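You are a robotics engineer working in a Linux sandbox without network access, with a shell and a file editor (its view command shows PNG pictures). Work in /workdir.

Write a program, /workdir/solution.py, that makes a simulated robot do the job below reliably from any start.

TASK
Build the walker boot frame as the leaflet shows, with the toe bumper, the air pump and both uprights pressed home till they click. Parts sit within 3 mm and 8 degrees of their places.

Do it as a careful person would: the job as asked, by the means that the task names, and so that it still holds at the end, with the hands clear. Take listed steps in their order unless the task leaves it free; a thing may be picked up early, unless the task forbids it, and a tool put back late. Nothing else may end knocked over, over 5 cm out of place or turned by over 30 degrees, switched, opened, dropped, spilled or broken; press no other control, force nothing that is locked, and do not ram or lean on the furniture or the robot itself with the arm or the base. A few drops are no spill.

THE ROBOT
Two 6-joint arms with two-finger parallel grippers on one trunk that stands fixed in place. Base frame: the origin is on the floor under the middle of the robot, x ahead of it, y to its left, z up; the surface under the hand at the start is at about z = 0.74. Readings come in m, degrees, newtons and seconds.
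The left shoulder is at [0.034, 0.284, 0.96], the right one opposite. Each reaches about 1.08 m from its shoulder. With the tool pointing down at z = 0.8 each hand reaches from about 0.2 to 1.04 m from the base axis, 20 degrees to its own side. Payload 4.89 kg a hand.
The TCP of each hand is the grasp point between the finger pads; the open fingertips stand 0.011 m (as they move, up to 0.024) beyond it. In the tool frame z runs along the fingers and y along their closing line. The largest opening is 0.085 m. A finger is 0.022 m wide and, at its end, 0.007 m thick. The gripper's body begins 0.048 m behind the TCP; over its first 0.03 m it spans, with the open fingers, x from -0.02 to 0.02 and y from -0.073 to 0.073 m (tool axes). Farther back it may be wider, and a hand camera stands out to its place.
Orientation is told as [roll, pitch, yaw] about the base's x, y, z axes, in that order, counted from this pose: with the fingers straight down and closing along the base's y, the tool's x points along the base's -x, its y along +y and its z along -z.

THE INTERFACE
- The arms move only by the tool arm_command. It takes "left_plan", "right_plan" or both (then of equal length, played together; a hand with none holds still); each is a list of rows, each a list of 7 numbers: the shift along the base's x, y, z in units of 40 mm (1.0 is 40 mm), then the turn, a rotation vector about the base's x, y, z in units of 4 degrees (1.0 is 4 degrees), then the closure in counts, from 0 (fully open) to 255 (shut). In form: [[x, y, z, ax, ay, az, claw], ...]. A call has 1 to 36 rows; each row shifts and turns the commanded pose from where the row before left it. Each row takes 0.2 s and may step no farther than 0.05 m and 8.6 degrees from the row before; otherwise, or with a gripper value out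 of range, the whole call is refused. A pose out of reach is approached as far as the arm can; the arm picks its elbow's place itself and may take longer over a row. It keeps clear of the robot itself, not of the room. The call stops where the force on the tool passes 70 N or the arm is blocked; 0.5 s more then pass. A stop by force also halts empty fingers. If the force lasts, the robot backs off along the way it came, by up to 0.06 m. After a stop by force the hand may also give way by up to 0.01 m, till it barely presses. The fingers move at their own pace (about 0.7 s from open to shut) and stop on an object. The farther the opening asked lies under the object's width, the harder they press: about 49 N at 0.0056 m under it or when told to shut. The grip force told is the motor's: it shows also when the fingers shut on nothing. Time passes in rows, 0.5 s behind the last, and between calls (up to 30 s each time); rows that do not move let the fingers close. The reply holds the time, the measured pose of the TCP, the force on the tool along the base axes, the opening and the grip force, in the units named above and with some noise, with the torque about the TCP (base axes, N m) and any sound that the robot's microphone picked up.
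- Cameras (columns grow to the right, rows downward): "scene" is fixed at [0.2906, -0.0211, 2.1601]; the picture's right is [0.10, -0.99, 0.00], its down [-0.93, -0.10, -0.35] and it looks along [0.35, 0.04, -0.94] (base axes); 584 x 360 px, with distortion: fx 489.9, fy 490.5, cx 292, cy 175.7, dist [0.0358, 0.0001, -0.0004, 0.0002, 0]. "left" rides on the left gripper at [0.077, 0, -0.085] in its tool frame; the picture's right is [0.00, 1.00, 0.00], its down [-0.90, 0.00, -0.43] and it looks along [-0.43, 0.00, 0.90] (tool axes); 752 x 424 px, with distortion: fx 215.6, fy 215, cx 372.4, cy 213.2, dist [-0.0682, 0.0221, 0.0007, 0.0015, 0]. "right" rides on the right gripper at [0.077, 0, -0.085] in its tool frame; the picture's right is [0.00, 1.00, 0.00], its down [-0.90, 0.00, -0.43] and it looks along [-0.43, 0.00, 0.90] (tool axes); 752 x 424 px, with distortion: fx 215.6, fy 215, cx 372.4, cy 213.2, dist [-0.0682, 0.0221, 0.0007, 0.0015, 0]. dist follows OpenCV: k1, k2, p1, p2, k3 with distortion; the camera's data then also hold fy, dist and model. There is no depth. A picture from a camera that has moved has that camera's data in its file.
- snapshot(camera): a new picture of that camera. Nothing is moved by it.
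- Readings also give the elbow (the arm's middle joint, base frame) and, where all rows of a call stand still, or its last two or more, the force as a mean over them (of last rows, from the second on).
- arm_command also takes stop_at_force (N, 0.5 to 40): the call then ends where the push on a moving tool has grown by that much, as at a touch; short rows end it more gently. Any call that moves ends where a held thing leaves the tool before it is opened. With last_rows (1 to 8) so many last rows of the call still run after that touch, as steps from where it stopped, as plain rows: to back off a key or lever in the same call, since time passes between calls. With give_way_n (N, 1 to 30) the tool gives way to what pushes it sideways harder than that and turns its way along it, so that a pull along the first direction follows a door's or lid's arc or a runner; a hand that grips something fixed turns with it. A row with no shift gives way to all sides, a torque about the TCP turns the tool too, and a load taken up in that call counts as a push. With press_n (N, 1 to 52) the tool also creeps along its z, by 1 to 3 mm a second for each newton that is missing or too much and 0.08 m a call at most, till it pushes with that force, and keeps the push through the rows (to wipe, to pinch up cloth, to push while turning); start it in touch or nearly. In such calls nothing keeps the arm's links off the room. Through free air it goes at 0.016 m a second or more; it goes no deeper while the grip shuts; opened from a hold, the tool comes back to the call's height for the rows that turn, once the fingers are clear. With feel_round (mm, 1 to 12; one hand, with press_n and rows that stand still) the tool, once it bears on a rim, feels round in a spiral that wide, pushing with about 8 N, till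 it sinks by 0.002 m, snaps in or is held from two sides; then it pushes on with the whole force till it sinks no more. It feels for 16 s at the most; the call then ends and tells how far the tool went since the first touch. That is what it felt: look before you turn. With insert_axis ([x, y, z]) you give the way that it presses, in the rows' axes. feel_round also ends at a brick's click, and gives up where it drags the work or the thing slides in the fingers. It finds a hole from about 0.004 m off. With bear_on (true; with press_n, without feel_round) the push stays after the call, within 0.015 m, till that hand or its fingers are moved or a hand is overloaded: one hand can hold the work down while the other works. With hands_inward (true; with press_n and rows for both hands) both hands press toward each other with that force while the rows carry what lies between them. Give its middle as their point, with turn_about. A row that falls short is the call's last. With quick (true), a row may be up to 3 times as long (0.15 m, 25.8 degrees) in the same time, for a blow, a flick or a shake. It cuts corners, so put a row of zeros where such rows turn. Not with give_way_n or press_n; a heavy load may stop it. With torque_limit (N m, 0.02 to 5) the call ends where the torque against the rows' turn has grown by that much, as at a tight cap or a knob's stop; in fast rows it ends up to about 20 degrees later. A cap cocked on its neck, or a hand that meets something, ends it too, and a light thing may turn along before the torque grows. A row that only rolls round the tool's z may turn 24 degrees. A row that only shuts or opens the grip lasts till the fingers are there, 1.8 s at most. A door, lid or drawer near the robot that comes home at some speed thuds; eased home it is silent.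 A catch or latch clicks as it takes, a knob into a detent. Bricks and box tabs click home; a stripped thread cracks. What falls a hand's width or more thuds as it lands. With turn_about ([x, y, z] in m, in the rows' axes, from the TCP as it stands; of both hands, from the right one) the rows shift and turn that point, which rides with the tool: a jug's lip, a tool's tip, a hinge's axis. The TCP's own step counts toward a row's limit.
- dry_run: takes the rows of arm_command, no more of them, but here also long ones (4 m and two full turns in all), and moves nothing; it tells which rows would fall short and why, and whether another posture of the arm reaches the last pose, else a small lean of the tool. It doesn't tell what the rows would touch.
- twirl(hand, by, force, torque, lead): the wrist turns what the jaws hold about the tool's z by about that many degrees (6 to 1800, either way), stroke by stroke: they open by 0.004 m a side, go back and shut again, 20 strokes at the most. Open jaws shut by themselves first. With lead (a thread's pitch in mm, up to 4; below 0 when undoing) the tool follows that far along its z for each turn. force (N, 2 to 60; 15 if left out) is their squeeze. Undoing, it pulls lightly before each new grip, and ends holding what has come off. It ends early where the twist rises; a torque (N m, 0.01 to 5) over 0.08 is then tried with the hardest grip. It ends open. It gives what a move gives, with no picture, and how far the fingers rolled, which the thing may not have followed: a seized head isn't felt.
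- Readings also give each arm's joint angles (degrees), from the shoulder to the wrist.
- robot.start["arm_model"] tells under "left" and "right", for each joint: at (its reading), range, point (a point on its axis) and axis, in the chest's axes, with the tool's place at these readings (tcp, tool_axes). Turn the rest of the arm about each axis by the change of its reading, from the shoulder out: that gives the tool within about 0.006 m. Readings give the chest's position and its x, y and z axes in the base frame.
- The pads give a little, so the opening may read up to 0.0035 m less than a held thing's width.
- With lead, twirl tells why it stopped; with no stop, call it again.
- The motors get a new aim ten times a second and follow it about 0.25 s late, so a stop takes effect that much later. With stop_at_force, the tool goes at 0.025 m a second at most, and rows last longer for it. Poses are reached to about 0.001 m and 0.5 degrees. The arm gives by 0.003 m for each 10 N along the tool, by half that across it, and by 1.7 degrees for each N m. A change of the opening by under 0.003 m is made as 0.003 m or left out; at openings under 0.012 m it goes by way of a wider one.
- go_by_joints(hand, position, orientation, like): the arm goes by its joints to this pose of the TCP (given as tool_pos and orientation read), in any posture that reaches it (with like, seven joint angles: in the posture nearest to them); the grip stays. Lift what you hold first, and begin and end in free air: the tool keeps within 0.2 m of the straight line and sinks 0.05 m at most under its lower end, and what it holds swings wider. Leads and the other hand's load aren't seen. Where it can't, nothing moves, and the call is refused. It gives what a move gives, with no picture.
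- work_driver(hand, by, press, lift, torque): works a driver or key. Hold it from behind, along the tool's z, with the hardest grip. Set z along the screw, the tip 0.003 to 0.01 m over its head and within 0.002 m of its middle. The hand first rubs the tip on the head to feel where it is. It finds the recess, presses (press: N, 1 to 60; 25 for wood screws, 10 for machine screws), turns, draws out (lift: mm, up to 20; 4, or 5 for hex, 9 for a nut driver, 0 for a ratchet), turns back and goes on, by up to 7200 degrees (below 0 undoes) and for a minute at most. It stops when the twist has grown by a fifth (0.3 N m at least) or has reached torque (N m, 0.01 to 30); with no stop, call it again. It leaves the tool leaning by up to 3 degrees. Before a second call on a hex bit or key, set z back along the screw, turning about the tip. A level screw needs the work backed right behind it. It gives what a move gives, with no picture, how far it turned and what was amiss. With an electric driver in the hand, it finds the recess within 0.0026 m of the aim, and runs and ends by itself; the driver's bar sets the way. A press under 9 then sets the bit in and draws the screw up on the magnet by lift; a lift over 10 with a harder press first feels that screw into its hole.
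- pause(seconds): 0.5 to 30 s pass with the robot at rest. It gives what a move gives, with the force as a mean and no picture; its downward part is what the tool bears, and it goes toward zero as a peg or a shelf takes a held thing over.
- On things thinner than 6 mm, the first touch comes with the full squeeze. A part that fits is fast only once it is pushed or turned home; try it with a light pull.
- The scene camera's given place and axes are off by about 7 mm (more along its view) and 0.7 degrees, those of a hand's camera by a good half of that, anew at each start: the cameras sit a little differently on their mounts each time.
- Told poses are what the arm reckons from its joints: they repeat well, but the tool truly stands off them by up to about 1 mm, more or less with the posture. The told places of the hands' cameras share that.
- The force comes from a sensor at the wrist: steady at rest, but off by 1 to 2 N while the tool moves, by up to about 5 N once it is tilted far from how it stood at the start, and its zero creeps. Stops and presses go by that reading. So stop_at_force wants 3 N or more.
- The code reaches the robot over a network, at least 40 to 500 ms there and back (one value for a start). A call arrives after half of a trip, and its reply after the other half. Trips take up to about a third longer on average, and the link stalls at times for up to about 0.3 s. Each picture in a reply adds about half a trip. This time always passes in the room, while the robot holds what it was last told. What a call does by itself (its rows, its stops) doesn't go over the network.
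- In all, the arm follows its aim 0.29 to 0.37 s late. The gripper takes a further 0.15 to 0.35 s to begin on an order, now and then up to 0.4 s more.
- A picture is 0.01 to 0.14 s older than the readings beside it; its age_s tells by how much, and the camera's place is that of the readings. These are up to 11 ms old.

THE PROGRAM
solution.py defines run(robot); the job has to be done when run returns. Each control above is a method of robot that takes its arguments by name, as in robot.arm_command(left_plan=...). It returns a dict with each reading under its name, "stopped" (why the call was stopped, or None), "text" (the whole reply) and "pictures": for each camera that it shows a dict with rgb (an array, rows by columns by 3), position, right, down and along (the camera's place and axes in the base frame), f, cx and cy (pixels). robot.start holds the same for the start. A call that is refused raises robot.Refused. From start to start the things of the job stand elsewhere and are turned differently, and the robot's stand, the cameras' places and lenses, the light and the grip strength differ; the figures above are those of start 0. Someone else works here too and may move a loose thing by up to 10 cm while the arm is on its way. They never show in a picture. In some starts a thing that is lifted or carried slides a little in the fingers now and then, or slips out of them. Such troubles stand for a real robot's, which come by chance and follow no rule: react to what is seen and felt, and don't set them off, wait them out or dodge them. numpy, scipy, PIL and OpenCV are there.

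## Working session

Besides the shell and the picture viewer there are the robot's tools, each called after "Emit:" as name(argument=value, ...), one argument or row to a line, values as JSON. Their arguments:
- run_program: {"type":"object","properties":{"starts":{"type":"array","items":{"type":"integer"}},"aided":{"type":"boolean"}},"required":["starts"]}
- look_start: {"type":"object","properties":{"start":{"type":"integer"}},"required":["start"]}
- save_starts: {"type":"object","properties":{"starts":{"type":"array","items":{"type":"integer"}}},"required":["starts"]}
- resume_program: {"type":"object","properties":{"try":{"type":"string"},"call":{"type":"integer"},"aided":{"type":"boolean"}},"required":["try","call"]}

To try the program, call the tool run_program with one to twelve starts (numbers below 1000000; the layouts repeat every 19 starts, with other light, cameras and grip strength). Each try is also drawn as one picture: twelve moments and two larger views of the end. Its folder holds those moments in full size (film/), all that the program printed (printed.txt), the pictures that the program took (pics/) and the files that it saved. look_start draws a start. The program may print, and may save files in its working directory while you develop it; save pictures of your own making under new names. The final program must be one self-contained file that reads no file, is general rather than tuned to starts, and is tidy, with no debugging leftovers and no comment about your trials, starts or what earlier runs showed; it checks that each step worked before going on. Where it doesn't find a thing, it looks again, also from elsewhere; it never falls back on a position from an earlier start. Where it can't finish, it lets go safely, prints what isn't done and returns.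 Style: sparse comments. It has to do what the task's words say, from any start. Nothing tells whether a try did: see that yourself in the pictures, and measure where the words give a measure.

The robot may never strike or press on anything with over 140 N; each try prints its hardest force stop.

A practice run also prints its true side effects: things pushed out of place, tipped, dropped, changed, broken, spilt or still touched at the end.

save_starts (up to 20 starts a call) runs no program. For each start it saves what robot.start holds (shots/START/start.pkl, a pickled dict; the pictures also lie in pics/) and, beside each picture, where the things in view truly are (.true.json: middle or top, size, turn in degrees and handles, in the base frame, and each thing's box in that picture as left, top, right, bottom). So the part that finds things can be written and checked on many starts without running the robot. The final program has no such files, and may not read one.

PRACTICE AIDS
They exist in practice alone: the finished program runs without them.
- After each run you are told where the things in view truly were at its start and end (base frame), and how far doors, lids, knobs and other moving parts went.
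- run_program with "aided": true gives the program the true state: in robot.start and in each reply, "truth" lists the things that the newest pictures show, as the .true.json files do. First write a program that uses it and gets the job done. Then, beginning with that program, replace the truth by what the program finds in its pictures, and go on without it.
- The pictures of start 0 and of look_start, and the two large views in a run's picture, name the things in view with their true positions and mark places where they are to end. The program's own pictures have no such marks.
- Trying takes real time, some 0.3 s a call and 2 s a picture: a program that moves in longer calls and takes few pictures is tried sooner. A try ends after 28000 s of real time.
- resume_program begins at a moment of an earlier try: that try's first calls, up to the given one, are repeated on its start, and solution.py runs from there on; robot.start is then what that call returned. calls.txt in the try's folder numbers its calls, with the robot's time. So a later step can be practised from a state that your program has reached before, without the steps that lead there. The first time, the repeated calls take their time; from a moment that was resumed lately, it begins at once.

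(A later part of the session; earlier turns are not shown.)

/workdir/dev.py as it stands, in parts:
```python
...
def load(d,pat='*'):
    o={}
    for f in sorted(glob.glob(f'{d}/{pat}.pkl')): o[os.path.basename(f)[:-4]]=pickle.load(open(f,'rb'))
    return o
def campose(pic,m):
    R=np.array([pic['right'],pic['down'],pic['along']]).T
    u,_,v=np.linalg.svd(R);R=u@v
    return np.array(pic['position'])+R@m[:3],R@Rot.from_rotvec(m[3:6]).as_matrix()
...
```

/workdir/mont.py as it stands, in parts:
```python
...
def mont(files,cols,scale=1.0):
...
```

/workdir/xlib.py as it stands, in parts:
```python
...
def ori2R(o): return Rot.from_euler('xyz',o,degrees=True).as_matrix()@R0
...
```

View /workdir/start0/pics/000_scene.png

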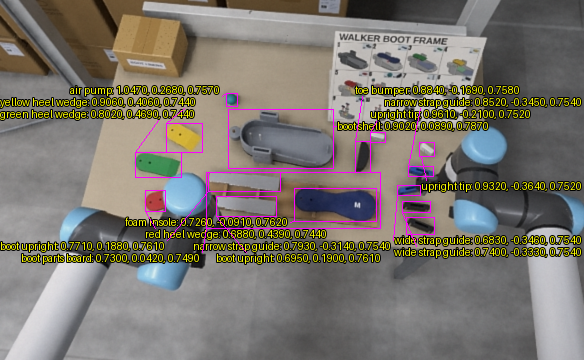

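```bash
cd /workdir && cat show.py mont.py plan1.py && ls runs/003_start0 runs/005_start0 | head -120 && python show.py runs/003_start0 2 1.0 0 heel0 heel5 shell0 toe0 guide0 wedge0 upr0 ins0; cat shots/0/pics/000_scene.true.json | head -c 2500
```

```text
import sys,pickle,cv2
from mont import mont
d=sys.argv[1];cols=int(sys.argv[2]);sc=float(sys.argv[3]);crop=eval(sys.argv[4])
o=[]
for n in sys.argv[5:]:
    im=pickle.load(open(f'{d}/{n}.pkl','rb'))['pic']['rgb'][:,:,::-1]
    if crop: im=im[crop[1]:crop[3],crop[0]:crop[2]]
    im=im[::-1,::-1].copy();cv2.putText(im,n,(3,12),0,.4,(0,255,255));o.append(im)
cv2.imwrite('v/a.png',mont(o,cols,sc))
import sys,cv2,numpy as np
def mont(files,cols,scale=1.0):
    ims=[cv2.imread(f) if isinstance(f,str) else f for f in files]
    ims=[cv2.resize(i,None,fx=scale,fy=scale,interpolation=cv2.INTER_CUBIC if scale>1 else cv2.INTER_AREA) for i in ims]
    h=max(i.shape[0] for i in ims);w=max(i.shape[1] for i in ims)
    rows=(len(ims)+cols-1)//cols
    o=np.zeros((rows*h,cols*w,3),np.uint8)
    for k,i in enumerate(ims):
        o[k//cols*h:k//cols*h+i.shape[0],k%cols*w:k%cols*w+i.shape[1]]=i
    return o
if __name__=='__main__':
    cv2.imwrite(sys.argv[1],mont(sys.argv[4:],int(sys.argv[2]),float(sys.argv[3])))
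import pickle
from xlib import *; from kin import *
st=pickle.load(open('shots/0/start.pkl','rb')); A={h:Arm(st,h) for h in ('left','right')}
V=[]
def add(h,name,t,d,o,up=0):
    p,R=view(t,d,o,up); q,e=A[h].ik(p,R); print(name,h,p.round(3),o,np.degrees(q).round(),'OK' if e<1e-3 else 'FAIL %.3f'%e)
    if e<1e-3: V.append((h,name,p.round(4).tolist(),o))
heel=[0.908,0.175,0.80]
for k,o in enumerate([[0,0,0],[0,10,0],[0,-20,0],[0,-35,0],[-25,0,0],[25,-10,0],[0,0,-60],[0,0,-90],[0,-15,-90],[0,0,60],[0,0,90],[0,0,160],[0,-40,-45]]):
    add('left',f'heel{k}',heel,0.17,o,5)
for k,o in enumerate([[0,0,0],[0,25,0],[0,-25,0],[0,0,-90],[0,0,90],[0,0,160]]):
    add('left',f'shell{k}',[0.9,0.09,0.78],0.28,o,5)
for k,(t,o) in enumerate([([0.8,0.44,0.745],[0,0,0]),([0.8,0.44,0.745],[0,20,0]),([0.8,0.44,0.745],[0,0,90]),([0.8,0.44,0.745],[0,0,-90]),([0.8,0.44,0.745],[0,0,160])]):
    add('left',f'wedge{k}',t,0.2,o,5)
for k,o in enumerate([[0,0,0],[0,25,0],[0,-25,0],[0,0,-90],[0,0,90],[0,0,160]]):
    add('left',f'upr{k}',[0.733,0.19,0.76],0.17,o,5)
for k,o in enumerate([[0,-20,0],[0,-35,0]]):
    add('left',f'pump{k}',[1.047,0.268,0.757],0.16,o,0)
for k,o in enumerate([[0,0,0],[0,-20,0],[0,-35,0],[0,0,90],[0,-20,45],[0,0,-60],[0,0,130]]):
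    add('right',f'toe{k}',[0.89,-0.08,0.77],0.16,o,5)
for k,o in enumerate([[0,0,0],[0,20,0],[0,-25,0],[0,0,90],[0,0,-90],[0,0,160]]):
    add('right',f'guide{k}',[0.77,-0.325,0.76],0.15,o,5)
for k,o in enumerate([[0,0,0],[0,25,0],[0,-25,0],[0,0,90],[0,0,-90]]):
    add('right',f'ins{k}',[0.726,-0.09,0.76],0.17,o,5)
n=np.array([-.866,0,.5]);u=np.array([.5,0,.866]);c=np.array([1.108,-0.256,0.873])
for k,(a,b,pt) in enumerate([(-.1,.1,-35),(-.1,-.05,-35),(-.1,-.14,-35),(-.02,.1,-55),(-.02,-.1,-55),(.06,.1,-60),(.06,-.1,-60)]):
    add('right',f'leaf{k}',c+u*a+[0,b,0],0.15,[0,pt,0],5)
pickle.dump(V,open('V.pkl','wb'))
open('body.py','w').write('V='+repr(V)+"""
def run(robot):
    x=X(robot); prev=None
    for h,name,p,o in V:
        p=np.array(p)
        if h=='right' and prev=='left':
            q,R=x.pose('left'); x.go('left',q+[-.05,0,.1],R); x.go('left',[0.6,0.45,1.0],[0,0,0])
        prev=h
        q,R=x.pose(h)
        def hi(a): return np.array([min(a[0],0.86 if a[0]<1.0 else a[0]-.1),a[1],max(a[2],0.92)])
        x.go(h,hi(q),R); x.go(h,hi(p),o); r=x.go(h,p,o)
        r=robot.pause(seconds=0.6); x.last=r
        s=robot.snapshot(camera=h)
        pickle.dump(dict(pic=s['pictures'][h],pos=r[h+'_tool_pos'],ori=r[h+'_orientation'],h=h),open(name+'.pkl','wb'))
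    print(r['text'])
""")
runs/003_start0:
calls.txt
film
film.png
guide0.pkl
guide1.pkl
guide2.pkl
guide3.pkl
guide4.pkl
guide5.pkl
heel0.pkl
heel10.pkl
heel11.pkl
heel12.pkl
heel2.pkl
heel3.pkl
heel4.pkl
heel5.pkl
heel6.pkl
heel7.pkl
heel8.pkl
heel9.pkl
ins0.pkl
ins1.pkl
ins2.pkl
ins3.pkl
ins4.pkl
leaf0.pkl
leaf1.pkl
leaf2.pkl
leaf3.pkl
leaf4.pkl
leaf5.pkl
leaf6.pkl
pics
printed.txt
pump0.pkl
pump1.pkl
shell0.pkl
shell2.pkl
solution.py
toe0.pkl
toe1.pkl
toe2.pkl
toe3.pkl
toe4.pkl
toe5.pkl
toe6.pkl
upr0.pkl
upr1.pkl
upr2.pkl
upr3.pkl
upr4.pkl
upr5.pkl
wedge0.pkl
wedge1.pkl
wedge2.pkl
wedge3.pkl
wedge4.pkl

runs/005_start0:
bump_a.pkl
bump_b.pkl
bump_c.pkl
bump_d.pkl
bump_own.pkl
bump_u0.pkl
bump_u1.pkl
bump_u2.pkl
bump_u3.pkl
calls.txt
film
film.png
log.pk
pics
printed.txt
pump_a.pkl
pump_b.pkl
pump_c.pkl
pump_d.pkl
pump_own.pkl
pump_u0.pkl
pump_u1.pkl
pump_u2.pkl
pump_u3.pkl
solution.py
tip_a.pkl
tip_b.pkl
tip_c.pkl
tip_d.pkl
tip_own.pkl
tip_u0.pkl
tip_u1.pkl
tip_u2.pkl
tip_u3.pkl
{"time_s": 0.0, "things": [{"name": "boot shell", "centre": [0.902, 0.089, 0.787], "size": [0.327, 0.141, 0.095], "yaw": -94.0, "tilt": 0, "foot_top_z": [0.74, 0.835], "box": [228, 109, 333, 168]}, {"name": "foam insole", "centre": [0.726, -0.091, 0.762], "size": [0.242, 0.092, 0.008], "yaw": -91.0, "tilt": 0, "foot_top_z": [0.758, 0.766], "box": [294, 188, 376, 221]}, {"name": "green heel wedge", "centre": [0.802, 0.469, 0.744], "size": [0.137, 0.058, 0.009], "yaw": -98.0, "tilt": 0, "foot_top_z": [0.74, 0.749], "box": [135, 152, 181, 177]}, {"name": "yellow heel wedge", "centre": [0.906, 0.406, 0.744], "size": [0.11, 0.058, 0.009], "yaw": -115.0, "tilt": 0, "foot_top_z": [0.74, 0.749], "box": [166, 123, 202, 152]}, {"name": "red heel wedge", "centre": [0.688, 0.439, 0.744], "size": [0.084,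 0.058, 0.009], "yaw": -67.0, "tilt": 0, "foot_top_z": [0.74, 0.749], "box": [145, 190, 165, 211]}, {"name": "wide strap guide", "centre": [0.683, -0.346, 0.754], "size": [0.075, 0.016, 0.028], "yaw": -108.0, "tilt": 0, "foot_top_z": [0.74, 0.768], "box": [406, 217, 434, 234]}, {"name": "narrow strap guide", "centre": [0.793, -0.314, 0.754], "size": [0.069, 0.016, 0.028], "yaw": -74.0, "tilt": 0, "foot_top_z": [0.74, 0.768], "box": [397, 185, 420, 195]}, {"name": "upright tip", "centre": [0.961, -0.21, 0.752], "size": [0.044, 0.016, 0.024], "yaw": -101.0, "tilt": 0, "foot_top_z": [0.74, 0.764], "box": [370, 132, 385, 142]}, {"name": "wide strap guide", "centre": [0.74, -0.333, 0.754], "size": [0.075, 0.016, 0.028], "yaw": -92.0, "tilt": 0, "foot_top_z": [0.74, 0.768], "box": [402, 201, 430, 212]}, {"name": "narrow strap guide", "centre": [0.852, -0.345, 0.754], "size": [0.069, 0.016, 0.028], "yaw": -102.0, "tilt": 0, "foot_top_z": [0.74, 0.768], "box": [408, 166, 433, 176]}, {"name": "upright tip", "centre": [0.932, -0.364, 0.752], "size": [0.044, 0.016, 0.024], "yaw": -125.0, "tilt": 0, "foot_top_z": [0.74, 0.764], "box": [419, 142, 434, 156]}, {"name": "toe bumper", "centre": [0.884, -0.169, 0.758], "size": [0.032, 0.094, 0.036], "yaw": -96.0, "tilt": 0, "foot_top_z": [0.74, 0.776], "box": [355, 141, 370, 172]}, {"name": "air pump", "centre": [1.047, 0.268, 0.757], "size": [0.038, 0.038, 0.034], "yaw": -98.0, "tilt": 0, "foot_top_z": [0.74, 0.773], "box": [226, 93, 237, 106]}, {"name": "boot upright", "centre": [0.695, 0.19, 0.761], "size": [0.044, 0.006, 0.215], "yaw": -1.0, "tilt": 90, "foot_top_z": [0.758, 0.764], "box": [216, 196, 276, 216]}, {"name": "boot uprigh
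```

View /workdir/v/a.png

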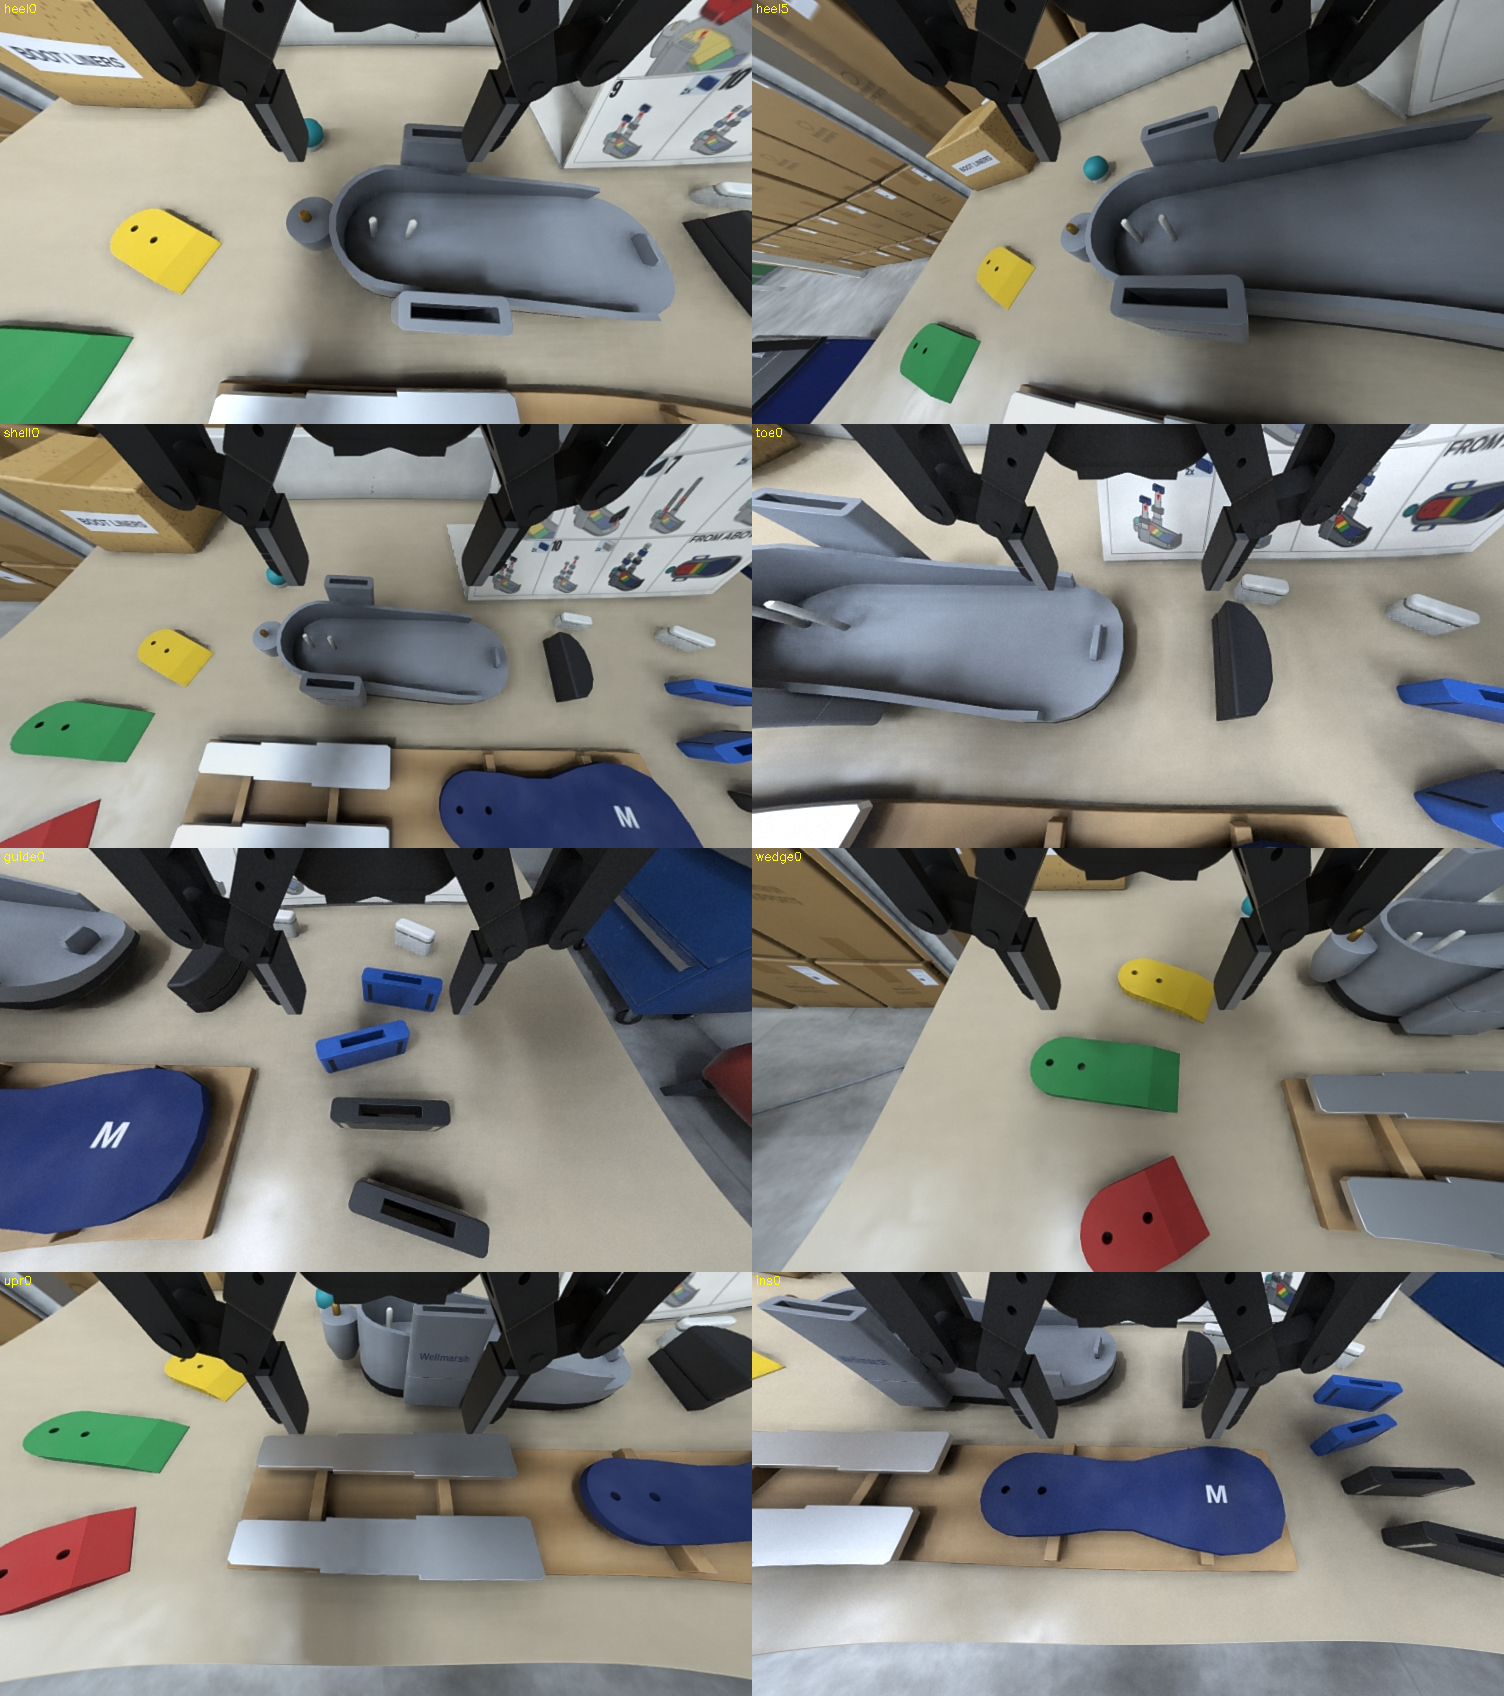

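```bash
cd /workdir && cat > tab2.py <<'E'
import json,glob,numpy as np
L={}
for s in range(19):
    T={}
    for c in('scene','left','right'):
        for t in json.load(open(f'shots/{s}/pics/000_{c}.true.json'))['things']: T[(t['name'],tuple(t['centre']))]=t
    L[s]=list(T.values())
if __name__=='__main__':
  for s in L:
    o=[]
    for n,b in(('shell',.42),('yellow',.42),('green',.42),('pump',.42),('bumper',-.42),('tip',-.42),('narrow',-.42),('board',.42)):
        for t in L[s]:
            if n in t['name']:
                x,y,_=t['centre'];o.append(f"{n[:2]} {x*1e3:.0f},{y*1e3:.0f},{t['yaw']:.0f}"+('' if n in('shell','board') else f" r{np.hypot(x-.06,y-b)*1e3:.0f}"))
    print(s,len(L[s]),'|'.join(o))
E
python tab2.py; python -c "
import pickle;s=pickle.load(open('shots/0/start.pkl','rb'));print(s['arm_model']['left']);print(s['arm_model']['right']);print([k for k in s])"
```

```text
0 16 sh 902,89,-94|ye 906,406,-115 r846|gr 802,469,-98 r744|pu 1047,268,-98 r999|bu 884,-169,-96 r861|ti 961,-210,-101 r925|ti 932,-364,-125 r874|na 793,-314,-74 r741|na 852,-345,-102 r796|bo 730,42,-91
1 16 sh 904,36,-102|ye 920,418,-128 r860|gr 793,421,-76 r733|pu 819,281,-112 r772|bu 872,-177,-99 r848|ti 993,-251,-121 r948|ti 907,-376,-119 r848|na 820,-289,-81 r771|na 882,-293,-113 r832|bo 710,18,-89
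2 16 sh 888,70,-85|ye 1026,404,-54 r966|gr 804,437,-89 r744|pu 958,300,-100 r906|bu 887,-138,-84 r874|ti 985,-232,-55 r944|ti 988,-314,-103 r934|na 828,-346,-85 r772|na 898,-355,-96 r841|bo 721,25,-91
3 16 sh 914,88,-96|ye 935,415,-93 r875|gr 807,406,-105 r747|pu 1084,242,-104 r1039|bu 913,-164,-60 r891|ti 894,-317,-81 r840|ti 880,-394,-122 r820|na 830,-207,-83 r799|na 833,-298,-59 r783|bo 727,19,-93
4 16 sh 915,62,-97|ye 940,441,-114 r880|gr 806,461,-101 r747|pu 926,305,-77 r874|bu 956,-179,-84 r928|ti 872,-214,-82 r838|ti 927,-283,-124 r878|na 756,-332,-101 r702|na 846,-309,-60 r794|bo 739,63,-90
5 16 sh 939,53,-100|ye 966,407,-86 r906|gr 803,413,-111 r743|pu 932,296,-64 r881|bu 897,-185,-75 r869|ti 1013,-281,-84 r963|ti 958,-372,-74 r899|na 831,-298,-101 r781|na 889,-275,-66 r842|bo 710,20,-92
6 16 sh 912,71,-83|ye 889,452,-98 r830|gr 786,425,-94 r726|pu 1009,292,-108 r958|bu 903,-150,-114 r885|ti 854,-238,-76 r815|ti 905,-295,-107 r854|na 807,-309,-91 r755|na 851,-315,-111 r798|bo 720,22,-93
7 16 sh 912,67,-102|ye 970,420,-92 r910|gr 819,444,-92 r759|pu 963,313,-63 r909|bu 934,-176,-80 r907|ti 954,-256,-93 r909|ti 1000,-371,-117 r941|na 824,-291,-99 r775|na 876,-337,-107 r820|bo 718,19,-93
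8 16 sh 903,81,-88|ye 963,438,-70 r903|gr 812,454,-97 r753|pu 843,314,-96 r790|bu 892,-178,-121 r866|ti 907,-270,-83 r860|ti 969,-322,-99 r914|na 777,-279,-114 r731|na 842,-293,-115 r792|bo 710,43,-89
9 16 sh 916,76,-76|ye 916,412,-94 r856|gr 794,416,-83 r734|pu 865,298,-64 r814|bu 950,-180,-63 r922|ti 1013,-297,-106 r961|ti 937,-382,-96 r878|na 814,-333,-72 r759|na 892,-270,-107 r845|bo 714,31,-89
10 16 sh 901,79,-84|ye 969,404,-54 r909|gr 810,470,-98 r752|pu 942,296,-87 r891|bu 867,-208,-121 r834|ti 956,-258,-87 r911|ti 940,-357,-50 r882|na 785,-346,-77 r729|na 891,-337,-92 r835|bo 710,27,-88
11 16 sh 895,81,-91|ye 942,407,-86 r882|gr 805,454,-70 r746|pu 988,288,-80 r937|bu 928,-192,-69 r897|ti 954,-266,-88 r907|ti 958,-390,-96 r899|na 823,-299,-115 r773|na 894,-281,-82 r846|bo 730,63,-87
12 16 sh 937,58,-95|ye 896,475,-87 r838|gr 788,461,-98 r729|pu 905,326,-96 r850|bu 845,-147,-87 r831|ti 998,-167,-115 r972|ti 962,-340,-83 r906|na 813,-238,-97 r775|na 863,-285,-98 r814|bo 720,36,-90
13 16 sh 871,34,-92|ye 1021,315,-66 r967|gr 799,454,-104 r740|pu 1015,161,-93 r989|bu 869,-177,-94 r845|ti 940,-265,-90 r894|ti 934,-343,-108 r877|na 831,-299,-88 r780|na 891,-262,-112 r846|bo 709,43,-91
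14 16 sh 932,47,-82|ye 928,328,-78 r873|gr 787,434,-80 r727|pu 839,290,-103 r790|bu 904,-174,-82 r879|ti 851,-311,-89 r798|ti 952,-266,-125 r905|na 791,-275,-85 r745|na 983,-345,-100 r926|bo 711,61,-86
15 16 sh 927,85,-84|ye 909,411,-101 r849|gr 787,417,-80 r727|pu 966,297,-86 r914|bu 917,-184,-93 r889|ti 996,-210,-103 r959|ti 929,-297,-127 r878|na 809,-305,-103 r758|na 864,-331,-82 r809|bo 721,30,-84
16 16 sh 938,84,-92|ye 975,440,-110 r915|gr 800,406,-73 r740|pu 906,301,-71 r854|bu 870,-149,-121 r854|ti 944,-226,-79 r905|ti 854,-247,-73 r813|na 810,-320,-64 r757|na 861,-350,-83 r804|bo 738,19,-91
17 16 sh 925,34,-94|ye 937,461,-125 r878|gr 784,439,-96 r724|pu 862,296,-78 r812|bu 925,-177,-98 r898|ti 1017,-269,-75 r969|ti 974,-363,-101 r916|na 827,-258,-104 r784|na 880,-315,-102 r827|bo 720,48,-86
18 16 sh 863,67,-89|ye 936,333,-58 r880|gr 820,439,-90 r760|pu 1036,307,-60 r983|bu 839,-219,-120 r805|ti 933,-273,-65 r885|ti 943,-394,-109 r883|na 820,-346,-100 r764|na 885,-342,-100 r829|bo 702,58,-89
{'at': [10.79, 1.58, 0.0, 96.6, 98.16, 89.98, 10.79], 'range': [[-170.0, 170.0], [-95.0, 112.0], [0.0, 0.0], [2.0, 164.0], [-66.0, 273.0], [-170.0, 170.0], [-175.0, 175.0]], 'point': [[0.06, 0.42, 0.0], [0.0342, 0.2844, 0.0], [0.0342, 0.2844, 0.0], [0.0702, 0.4109, 0.4248], [0.4514, 0.3383, 0.3691], [0.4276, 0.2135, 0.3691], [0.5258, 0.1948, 0.2691]], 'axis': [[0.0, 0.0, -1.0], [0.1872, 0.9823, 0.0], [0.0, 0.0, 0.0], [0.1872, 0.9823, 0.0], [-0.1872, -0.9823, 0.0], [0.9823, -0.1872, -0.0003], [0.0004, 0.0003, 1.0]], 'slides': [False, False, False, False, False, False, False], 'tcp': [0.5257, 0.1948, 0.127], 'tool_axes': [[-1.0, 0.0, 0.0004], [0.0, 1.0, -0.0003], [-0.0004, -0.0003, -1.0]]}
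{'at': [-4.45, 19.7, 0.0, 83.3, 102.92, 90.0, -4.44], 'range': [[-170.0, 170.0], [-95.0, 112.0], [0.0, 0.0], [2.0, 164.0], [-66.0, 273.0], [-170.0, 170.0], [-175.0, 175.0]], 'point': [[0.06, -0.42, 0.0], [0.0707, -0.2824, 0.0], [0.0707, -0.2824, 0.0], [0.2034, -0.4241, 0.4001], [0.5842, -0.4538, 0.3119], [0.5941, -0.3271, 0.3119], [0.6936, -0.3349, 0.2117]], 'axis': [[0.0, 0.0, 1.0], [0.0775, 0.997, 0.0], [0.0, 0.0, 0.0], [0.0775, 0.997, 0.0], [-0.0775, -0.997, 0.0], [-0.997, 0.0775, 0.0014], [-0.0014, 0.0002, -1.0]], 'slides': [False, False, False, False, False, False, False], 'tcp': [0.6934, -0.3348, 0.0697], 'tool_axes': [[-1.0, 0.0001, 0.0014], [0.0001, 1.0, 0.0002], [-0.0014, 0.0002, -1.0]]}
['stopped', 'text', 't', 'left_tool_pos', 'left_orientation', 'left_force', 'left_torque', 'left_grip_width', 'left_grasp_force', 'left_joint angles', 'left_elbow', 'right_tool_pos', 'right_orientation', 'right_force', 'right_torque', 'right_grip_width', 'right_grasp_force', 'right_joint angles', 'right_elbow', 'chest position', 'chest axes', 'pictures', 'arm_model']
```

```bash
cd /workdir && cat > t1.py <<'E'
from dev import *
V=load('runs/003_start0')
for h in('left','right'):
  for n,v in V.items():
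    if v['h']!=h or n.startswith(('leaf','guide','upr')): continue
    pic=v['pic'];R=ori2R(v['ori']);c,C=campose(pic,np.zeros(6))
    d=(c-v['pos'])@R*1e3;M=R.T@C
    N=np.array([[0,1,0],[-np.cos(.4433),0,-np.sin(.4433)],[-np.sin(.4433),0,np.cos(.4433)]]).T
    e=d-[77,0,-85]
    print(h[0],n,np.round(v['pos'],2),np.round(v['ori']),'tool',e.round(2),'base',(R@e).round(2),Rot.from_matrix(M@N.T).as_rotvec(degrees=True).round(2))
print({k:v for k,v in pic.items() if k!='rgb'})
import json
for s in range(0,19,3):
    st=pickle.load(open(f'shots/{s}/start.pkl','rb'))
    for h in('left','right'):
        pic=st['pictures'][h];R=ori2R(st[h+'_orientation']);c,C=campose(pic,np.zeros(6));print(s,h,((c-st[h+'_tool_pos'])@R*1e3).round(2),Rot.from_matrix(R.T@C@N.T).as_rotvec(degrees=True).round(2),pic['f'],pic['cx'],pic['cy'],st['chest position'],st[h+'_tool_pos'])
E
python t1.py
```

```text
l heel0 [0.93 0.18 0.87] [0. 0. 0.] tool [-0.4  0.4  0.3] base [ 0.4  0.4 -0.3] [-0.07 -0.06  0.1 ]
l heel10 [0.91 0.19 0.87] [ 0.  0. 90.] tool [-0.6  -0.37  0.6 ] base [ 0.37  0.6  -0.6 ] [-0.06 -0.21  0.09]
l heel11 [0.89 0.18 0.87] [  0.  -0. 160.] tool [ 0.18 -0.41  0.66] base [ 0.31  0.32 -0.67] [ 0.11 -0.11  0.06]
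l heel12 [0.86 0.18 0.92] [  4.  -1. 170.] tool [-0.12 -0.47  0.42] base [-0.04  0.45 -0.45] [ 0.1  -0.15  0.04]
l heel2 [0.9  0.17 0.88] [ -0. -20.   0.] tool [-0.66  0.15  0.6 ] base [ 0.83  0.15 -0.34] [-0.02 -0.04  0.11]
l heel3 [0.88 0.18 0.87] [  0. -35.   0.] tool [-0.43 -0.08  0.52] base [ 0.66 -0.07 -0.18] [-0.03 -0.07  0.15]
l heel4 [0.93 0.21 0.87] [-25.   0.  -0.] tool [-0.38  0.35  0.57] base [ 0.38  0.08 -0.67] [-0.05 -0.07  0.09]
l heel5 [0.91 0.14 0.87] [ 25. -10.  -0.] tool [-0.75  0.11  0.45] base [ 0.8   0.29 -0.22] [-0.11 -0.1   0.09]
l heel6 [0.92 0.16 0.87] [ -0.  -0. -60.] tool [0.21 0.33 0.46] base [ 0.18  0.35 -0.47] [-0.01 -0.03  0.11]
l heel7 [0.91 0.16 0.87] [  0.  -0. -90.] tool [0.01 0.18 0.53] base [ 0.18  0.   -0.53] [-0.02 -0.03  0.13]
l heel8 [0.91 0.18 0.88] [  0. -15. -90.] tool [-0.    0.26  0.35] base [ 0.27 -0.09 -0.34] [ 0.05 -0.03  0.06]
l heel9 [0.92 0.19 0.87] [ 0.  0. 60.] tool [-0.34 -0.48  0.6 ] base [ 0.58  0.05 -0.6 ] [-0.08 -0.19  0.03]
l pump0 [0.73 0.19 0.92] [ -1.   0. 176.] tool [-0.01 -0.3   0.53] base [ 0.01  0.31 -0.53] [ 0.1  -0.1   0.07]
l pump1 [0.73 0.18 0.92] [ -1.   0. 176.] tool [ 0.16 -0.23  0.38] base [ 0.17  0.23 -0.38] [ 0.1  -0.09  0.06]
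l shell0 [0.88 0.09 0.96] [ 0. -0.  0.] tool [-0.49  0.4   0.73] base [ 0.5   0.4  -0.73] [-0.1  -0.06  0.11]
l shell2 [0.81 0.09 0.93] [  0. -25.  -0.] tool [-0.61  0.22  0.67] base [ 0.84  0.22 -0.34] [-0.09 -0.04  0.12]
l wedge0 [0.81 0.44 0.85] [ 0.  0. -0.] tool [-0.55  0.41  0.53] base [ 0.55  0.41 -0.53] [-0.05 -0.1   0.04]
l wedge1 [0.84 0.44 0.84] [ 0. 20.  0.] tool [-0.6   0.17  0.16] base [ 0.51  0.17 -0.36] [-0.14 -0.05  0.04]
l wedge2 [0.8  0.45 0.85] [ 0. -0. 90.] tool [-0.29 -0.02  0.63] base [ 0.02  0.3  -0.63] [-0.   -0.15  0.11]
l wedge3 [0.8  0.44 0.92] [   0.   -0. -173.] tool [ 0.6  -0.21  0.43] base [ 0.57  0.28 -0.43] [ 0.13 -0.11  0.09]
l wedge4 [0.79 0.44 0.85] [  0.  -0. 160.] tool [ 0.26 -0.16  0.46] base [ 0.29  0.06 -0.46] [ 0.08 -0.15  0.1 ]
r ins0 [ 0.74 -0.09  0.83] [ 0.  0. -0.] tool [ 0.75 -0.37  0.74] base [-0.75 -0.37 -0.73] [-0.08 -0.05  0.07]
r ins1 [ 0.77 -0.09  0.82] [ 0. 25.  0.] tool [ 0.57 -0.09  0.97] base [-0.93 -0.09 -0.64] [-0.11 -0.07  0.04]
r ins2 [ 0.71 -0.09  0.83] [ -0. -25.   0.] tool [ 0.6  -0.51  0.23] base [-0.45 -0.51 -0.46] [-0.06 -0.09  0.15]
r ins3 [ 0.73 -0.07  0.84] [ 0.  0. 90.] tool [0.1  0.63 0.87] base [-0.63 -0.1  -0.87] [ 0.   -0.23  0.11]
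r ins4 [ 0.73 -0.11  0.84] [  0.  -0. -90.] tool [-0.35 -1.03  0.56] base [-1.02 -0.35 -0.56] [-0.   -0.05  0.08]
r toe0 [ 0.91 -0.08  0.83] [ 0. -0.  0.] tool [ 0.46 -0.3   0.59] base [-0.46 -0.3  -0.6 ] [-0.07 -0.07  0.11]
r toe1 [ 0.89 -0.08  0.84] [  0. -20.   0.] tool [ 0.35 -0.25  0.15] base [-0.28 -0.25 -0.26] [-0.06 -0.08  0.15]
r toe2 [ 0.87 -0.08  0.84] [ -0. -35.   0.] tool [ 0.52 -0.6   0.45] base [-0.17 -0.61 -0.66] [-0.04 -0.12  0.15]
r toe3 [ 0.89 -0.06  0.83] [-0. -0. 90.] tool [0.26 0.65 0.76] base [-0.65 -0.25 -0.77] [-0.02 -0.15  0.03]
r toe4 [ 0.89 -0.08  0.84] [ -0. -20.  45.] tool [ 0.61 -0.01  0.37] base [-0.31 -0.32 -0.56] [-0.05 -0.12  0.13]
r toe5 [ 0.9  -0.1   0.83] [  0.   0. -60.] tool [ 0.11 -0.59  0.5 ] base [-0.57 -0.2  -0.5 ] [-0.   -0.04  0.13]
r toe6 [ 0.86 -0.08  0.92] [   0.    0. -161.] tool [-0.82  0.03  0.6 ] base [-0.76 -0.3  -0.6 ] [ 0.1  -0.02  0.1 ]
{'position': array([ 0.9327, -0.0531,  1.0046]), 'right': array([ 0.3256, -0.9455, -0.0017]), 'down': array([-0.8538, -0.2947,  0.4292]), 'along': array([-0.4063, -0.1382, -0.9032]), 'f': 215.6, 'cx': 372.4, 'cy': 213.2, 'fy': 215.0, 'dist': array([-0.0682,  0.0221,  0.0007,  0.0015,  0.    ]), 'model': 'radial', 'age_s': 0.027}
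0 left [ 76.8   0.3 -84.6] [-0.07 -0.05  0.1 ] 215.6 372.4 213.2 [0.0, -0.0001, 0.96] [0.526, 0.1946, 1.087]
0 right [ 77.45  -0.1  -84.56] [-0.1  -0.09  0.1 ] 215.6 372.4 213.2 [0.0, -0.0001, 0.96] [0.6932, -0.3352, 1.0297]
3 left [ 77.   -0.5 -84.2] [ 0.01 -0.08 -0.05] 215.6 372.4 213.2 [-0.0001, 0.0, 0.9601] [0.6037, 0.3256, 1.0877]
3 right [ 76.7   1.1 -84.4] [ 0.04 -0.04  0.01] 215.6 372.4 213.2 [-0.0001, 0.0, 0.9601] [0.6236, -0.1873, 1.0351]
6 left [ 76.6    0.42 -84.4 ] [ 0.05 -0.13 -0.03] 215.6 372.4 213.2 [0.0, -0.0, 0.9601] [0.6648, 0.3031, 1.0409]
6 right [ 77.75  -0.95 -84.76] [ 0.08 -0.16 -0.05] 215.6 372.4 213.2 [0.0, -0.0, 0.9601] [0.5657, -0.2016, 1.0447]
9 left [ 77.45   0.25 -84.54] [ 0.06 -0.08  0.08] 215.6 372.4 213.2 [-0.0003, -0.0002, 0.9598] [0.5062, 0.2411, 1.084]
9 right [ 75.9  -0.4 -84.3] [ 0.09 -0.09  0.09] 215.6 372.4 213.2 [-0.0003, -0.0002, 0.9598] [0.6566, -0.2221, 1.0494]
12 left [ 76.7   -0.23 -84.5 ] [-0.01  0.05 -0.06] 215.6 372.4 213.2 [0.0, -0.0001, 0.9599] [0.607, 0.2779, 1.0734]
12 right [ 77.25   0.84 -83.83] [-0.04  0.07  0.  ] 215.6 372.4 213.2 [0.0, -0.0001, 0.9599] [0.6501, -0.2039, 1.0544]
15 left [ 77.34   0.82 -84.67] [ 0.03 -0.05 -0.09] 215.6 372.4 213.2 [0.0001, 0.0, 0.9599] [0.5525, 0.2706, 1.0239]
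15 right [ 76.5  -0.8 -84.3] [-0.01 -0.05 -0.06] 215.6 372.4 213.2 [0.0001, 0.0, 0.9599] [0.7044, -0.2667, 1.0005]
18 left [ 76.4    0.15 -84.5 ] [-0.02 -0.04  0.08] 215.6 372.4 213.2 [0.0001, -0.0001, 0.96] [0.6462, 0.357, 1.0497]
18 right [ 77.8   -0.18 -84.3 ] [-0.02 -0.06  0.07] 215.6 372.4 213.2 [0.0001, -0.0001, 0.96] [0.589, -0.2224, 1.1016]
```

```bash
cd /workdir && ls runs/004_start0 | head -40; python - <<'E'
import pickle,cv2,glob
from mont import mont
o=[]
for f in sorted(glob.glob('runs/004_start0/g*.pkl'))[:6]:
    d=pickle.load(open(f,'rb'));im=d['pic']['rgb'][:,:,::-1][::-1,::-1].copy();cv2.putText(im,f[-10:],(3,12),0,.4,(0,255,255));o.append(im)
cv2.imwrite('v/a.png',mont(o,2,1))
E
```

```text
calls.txt
end.pkl
film
film.png
g0.pkl
g1.pkl
g120.pkl
g180.pkl
g255.pkl
g60.pkl
own0.pkl
own120.pkl
own180.pkl
own255.pkl
own60.pkl
pics
printed.txt
solution.py
```

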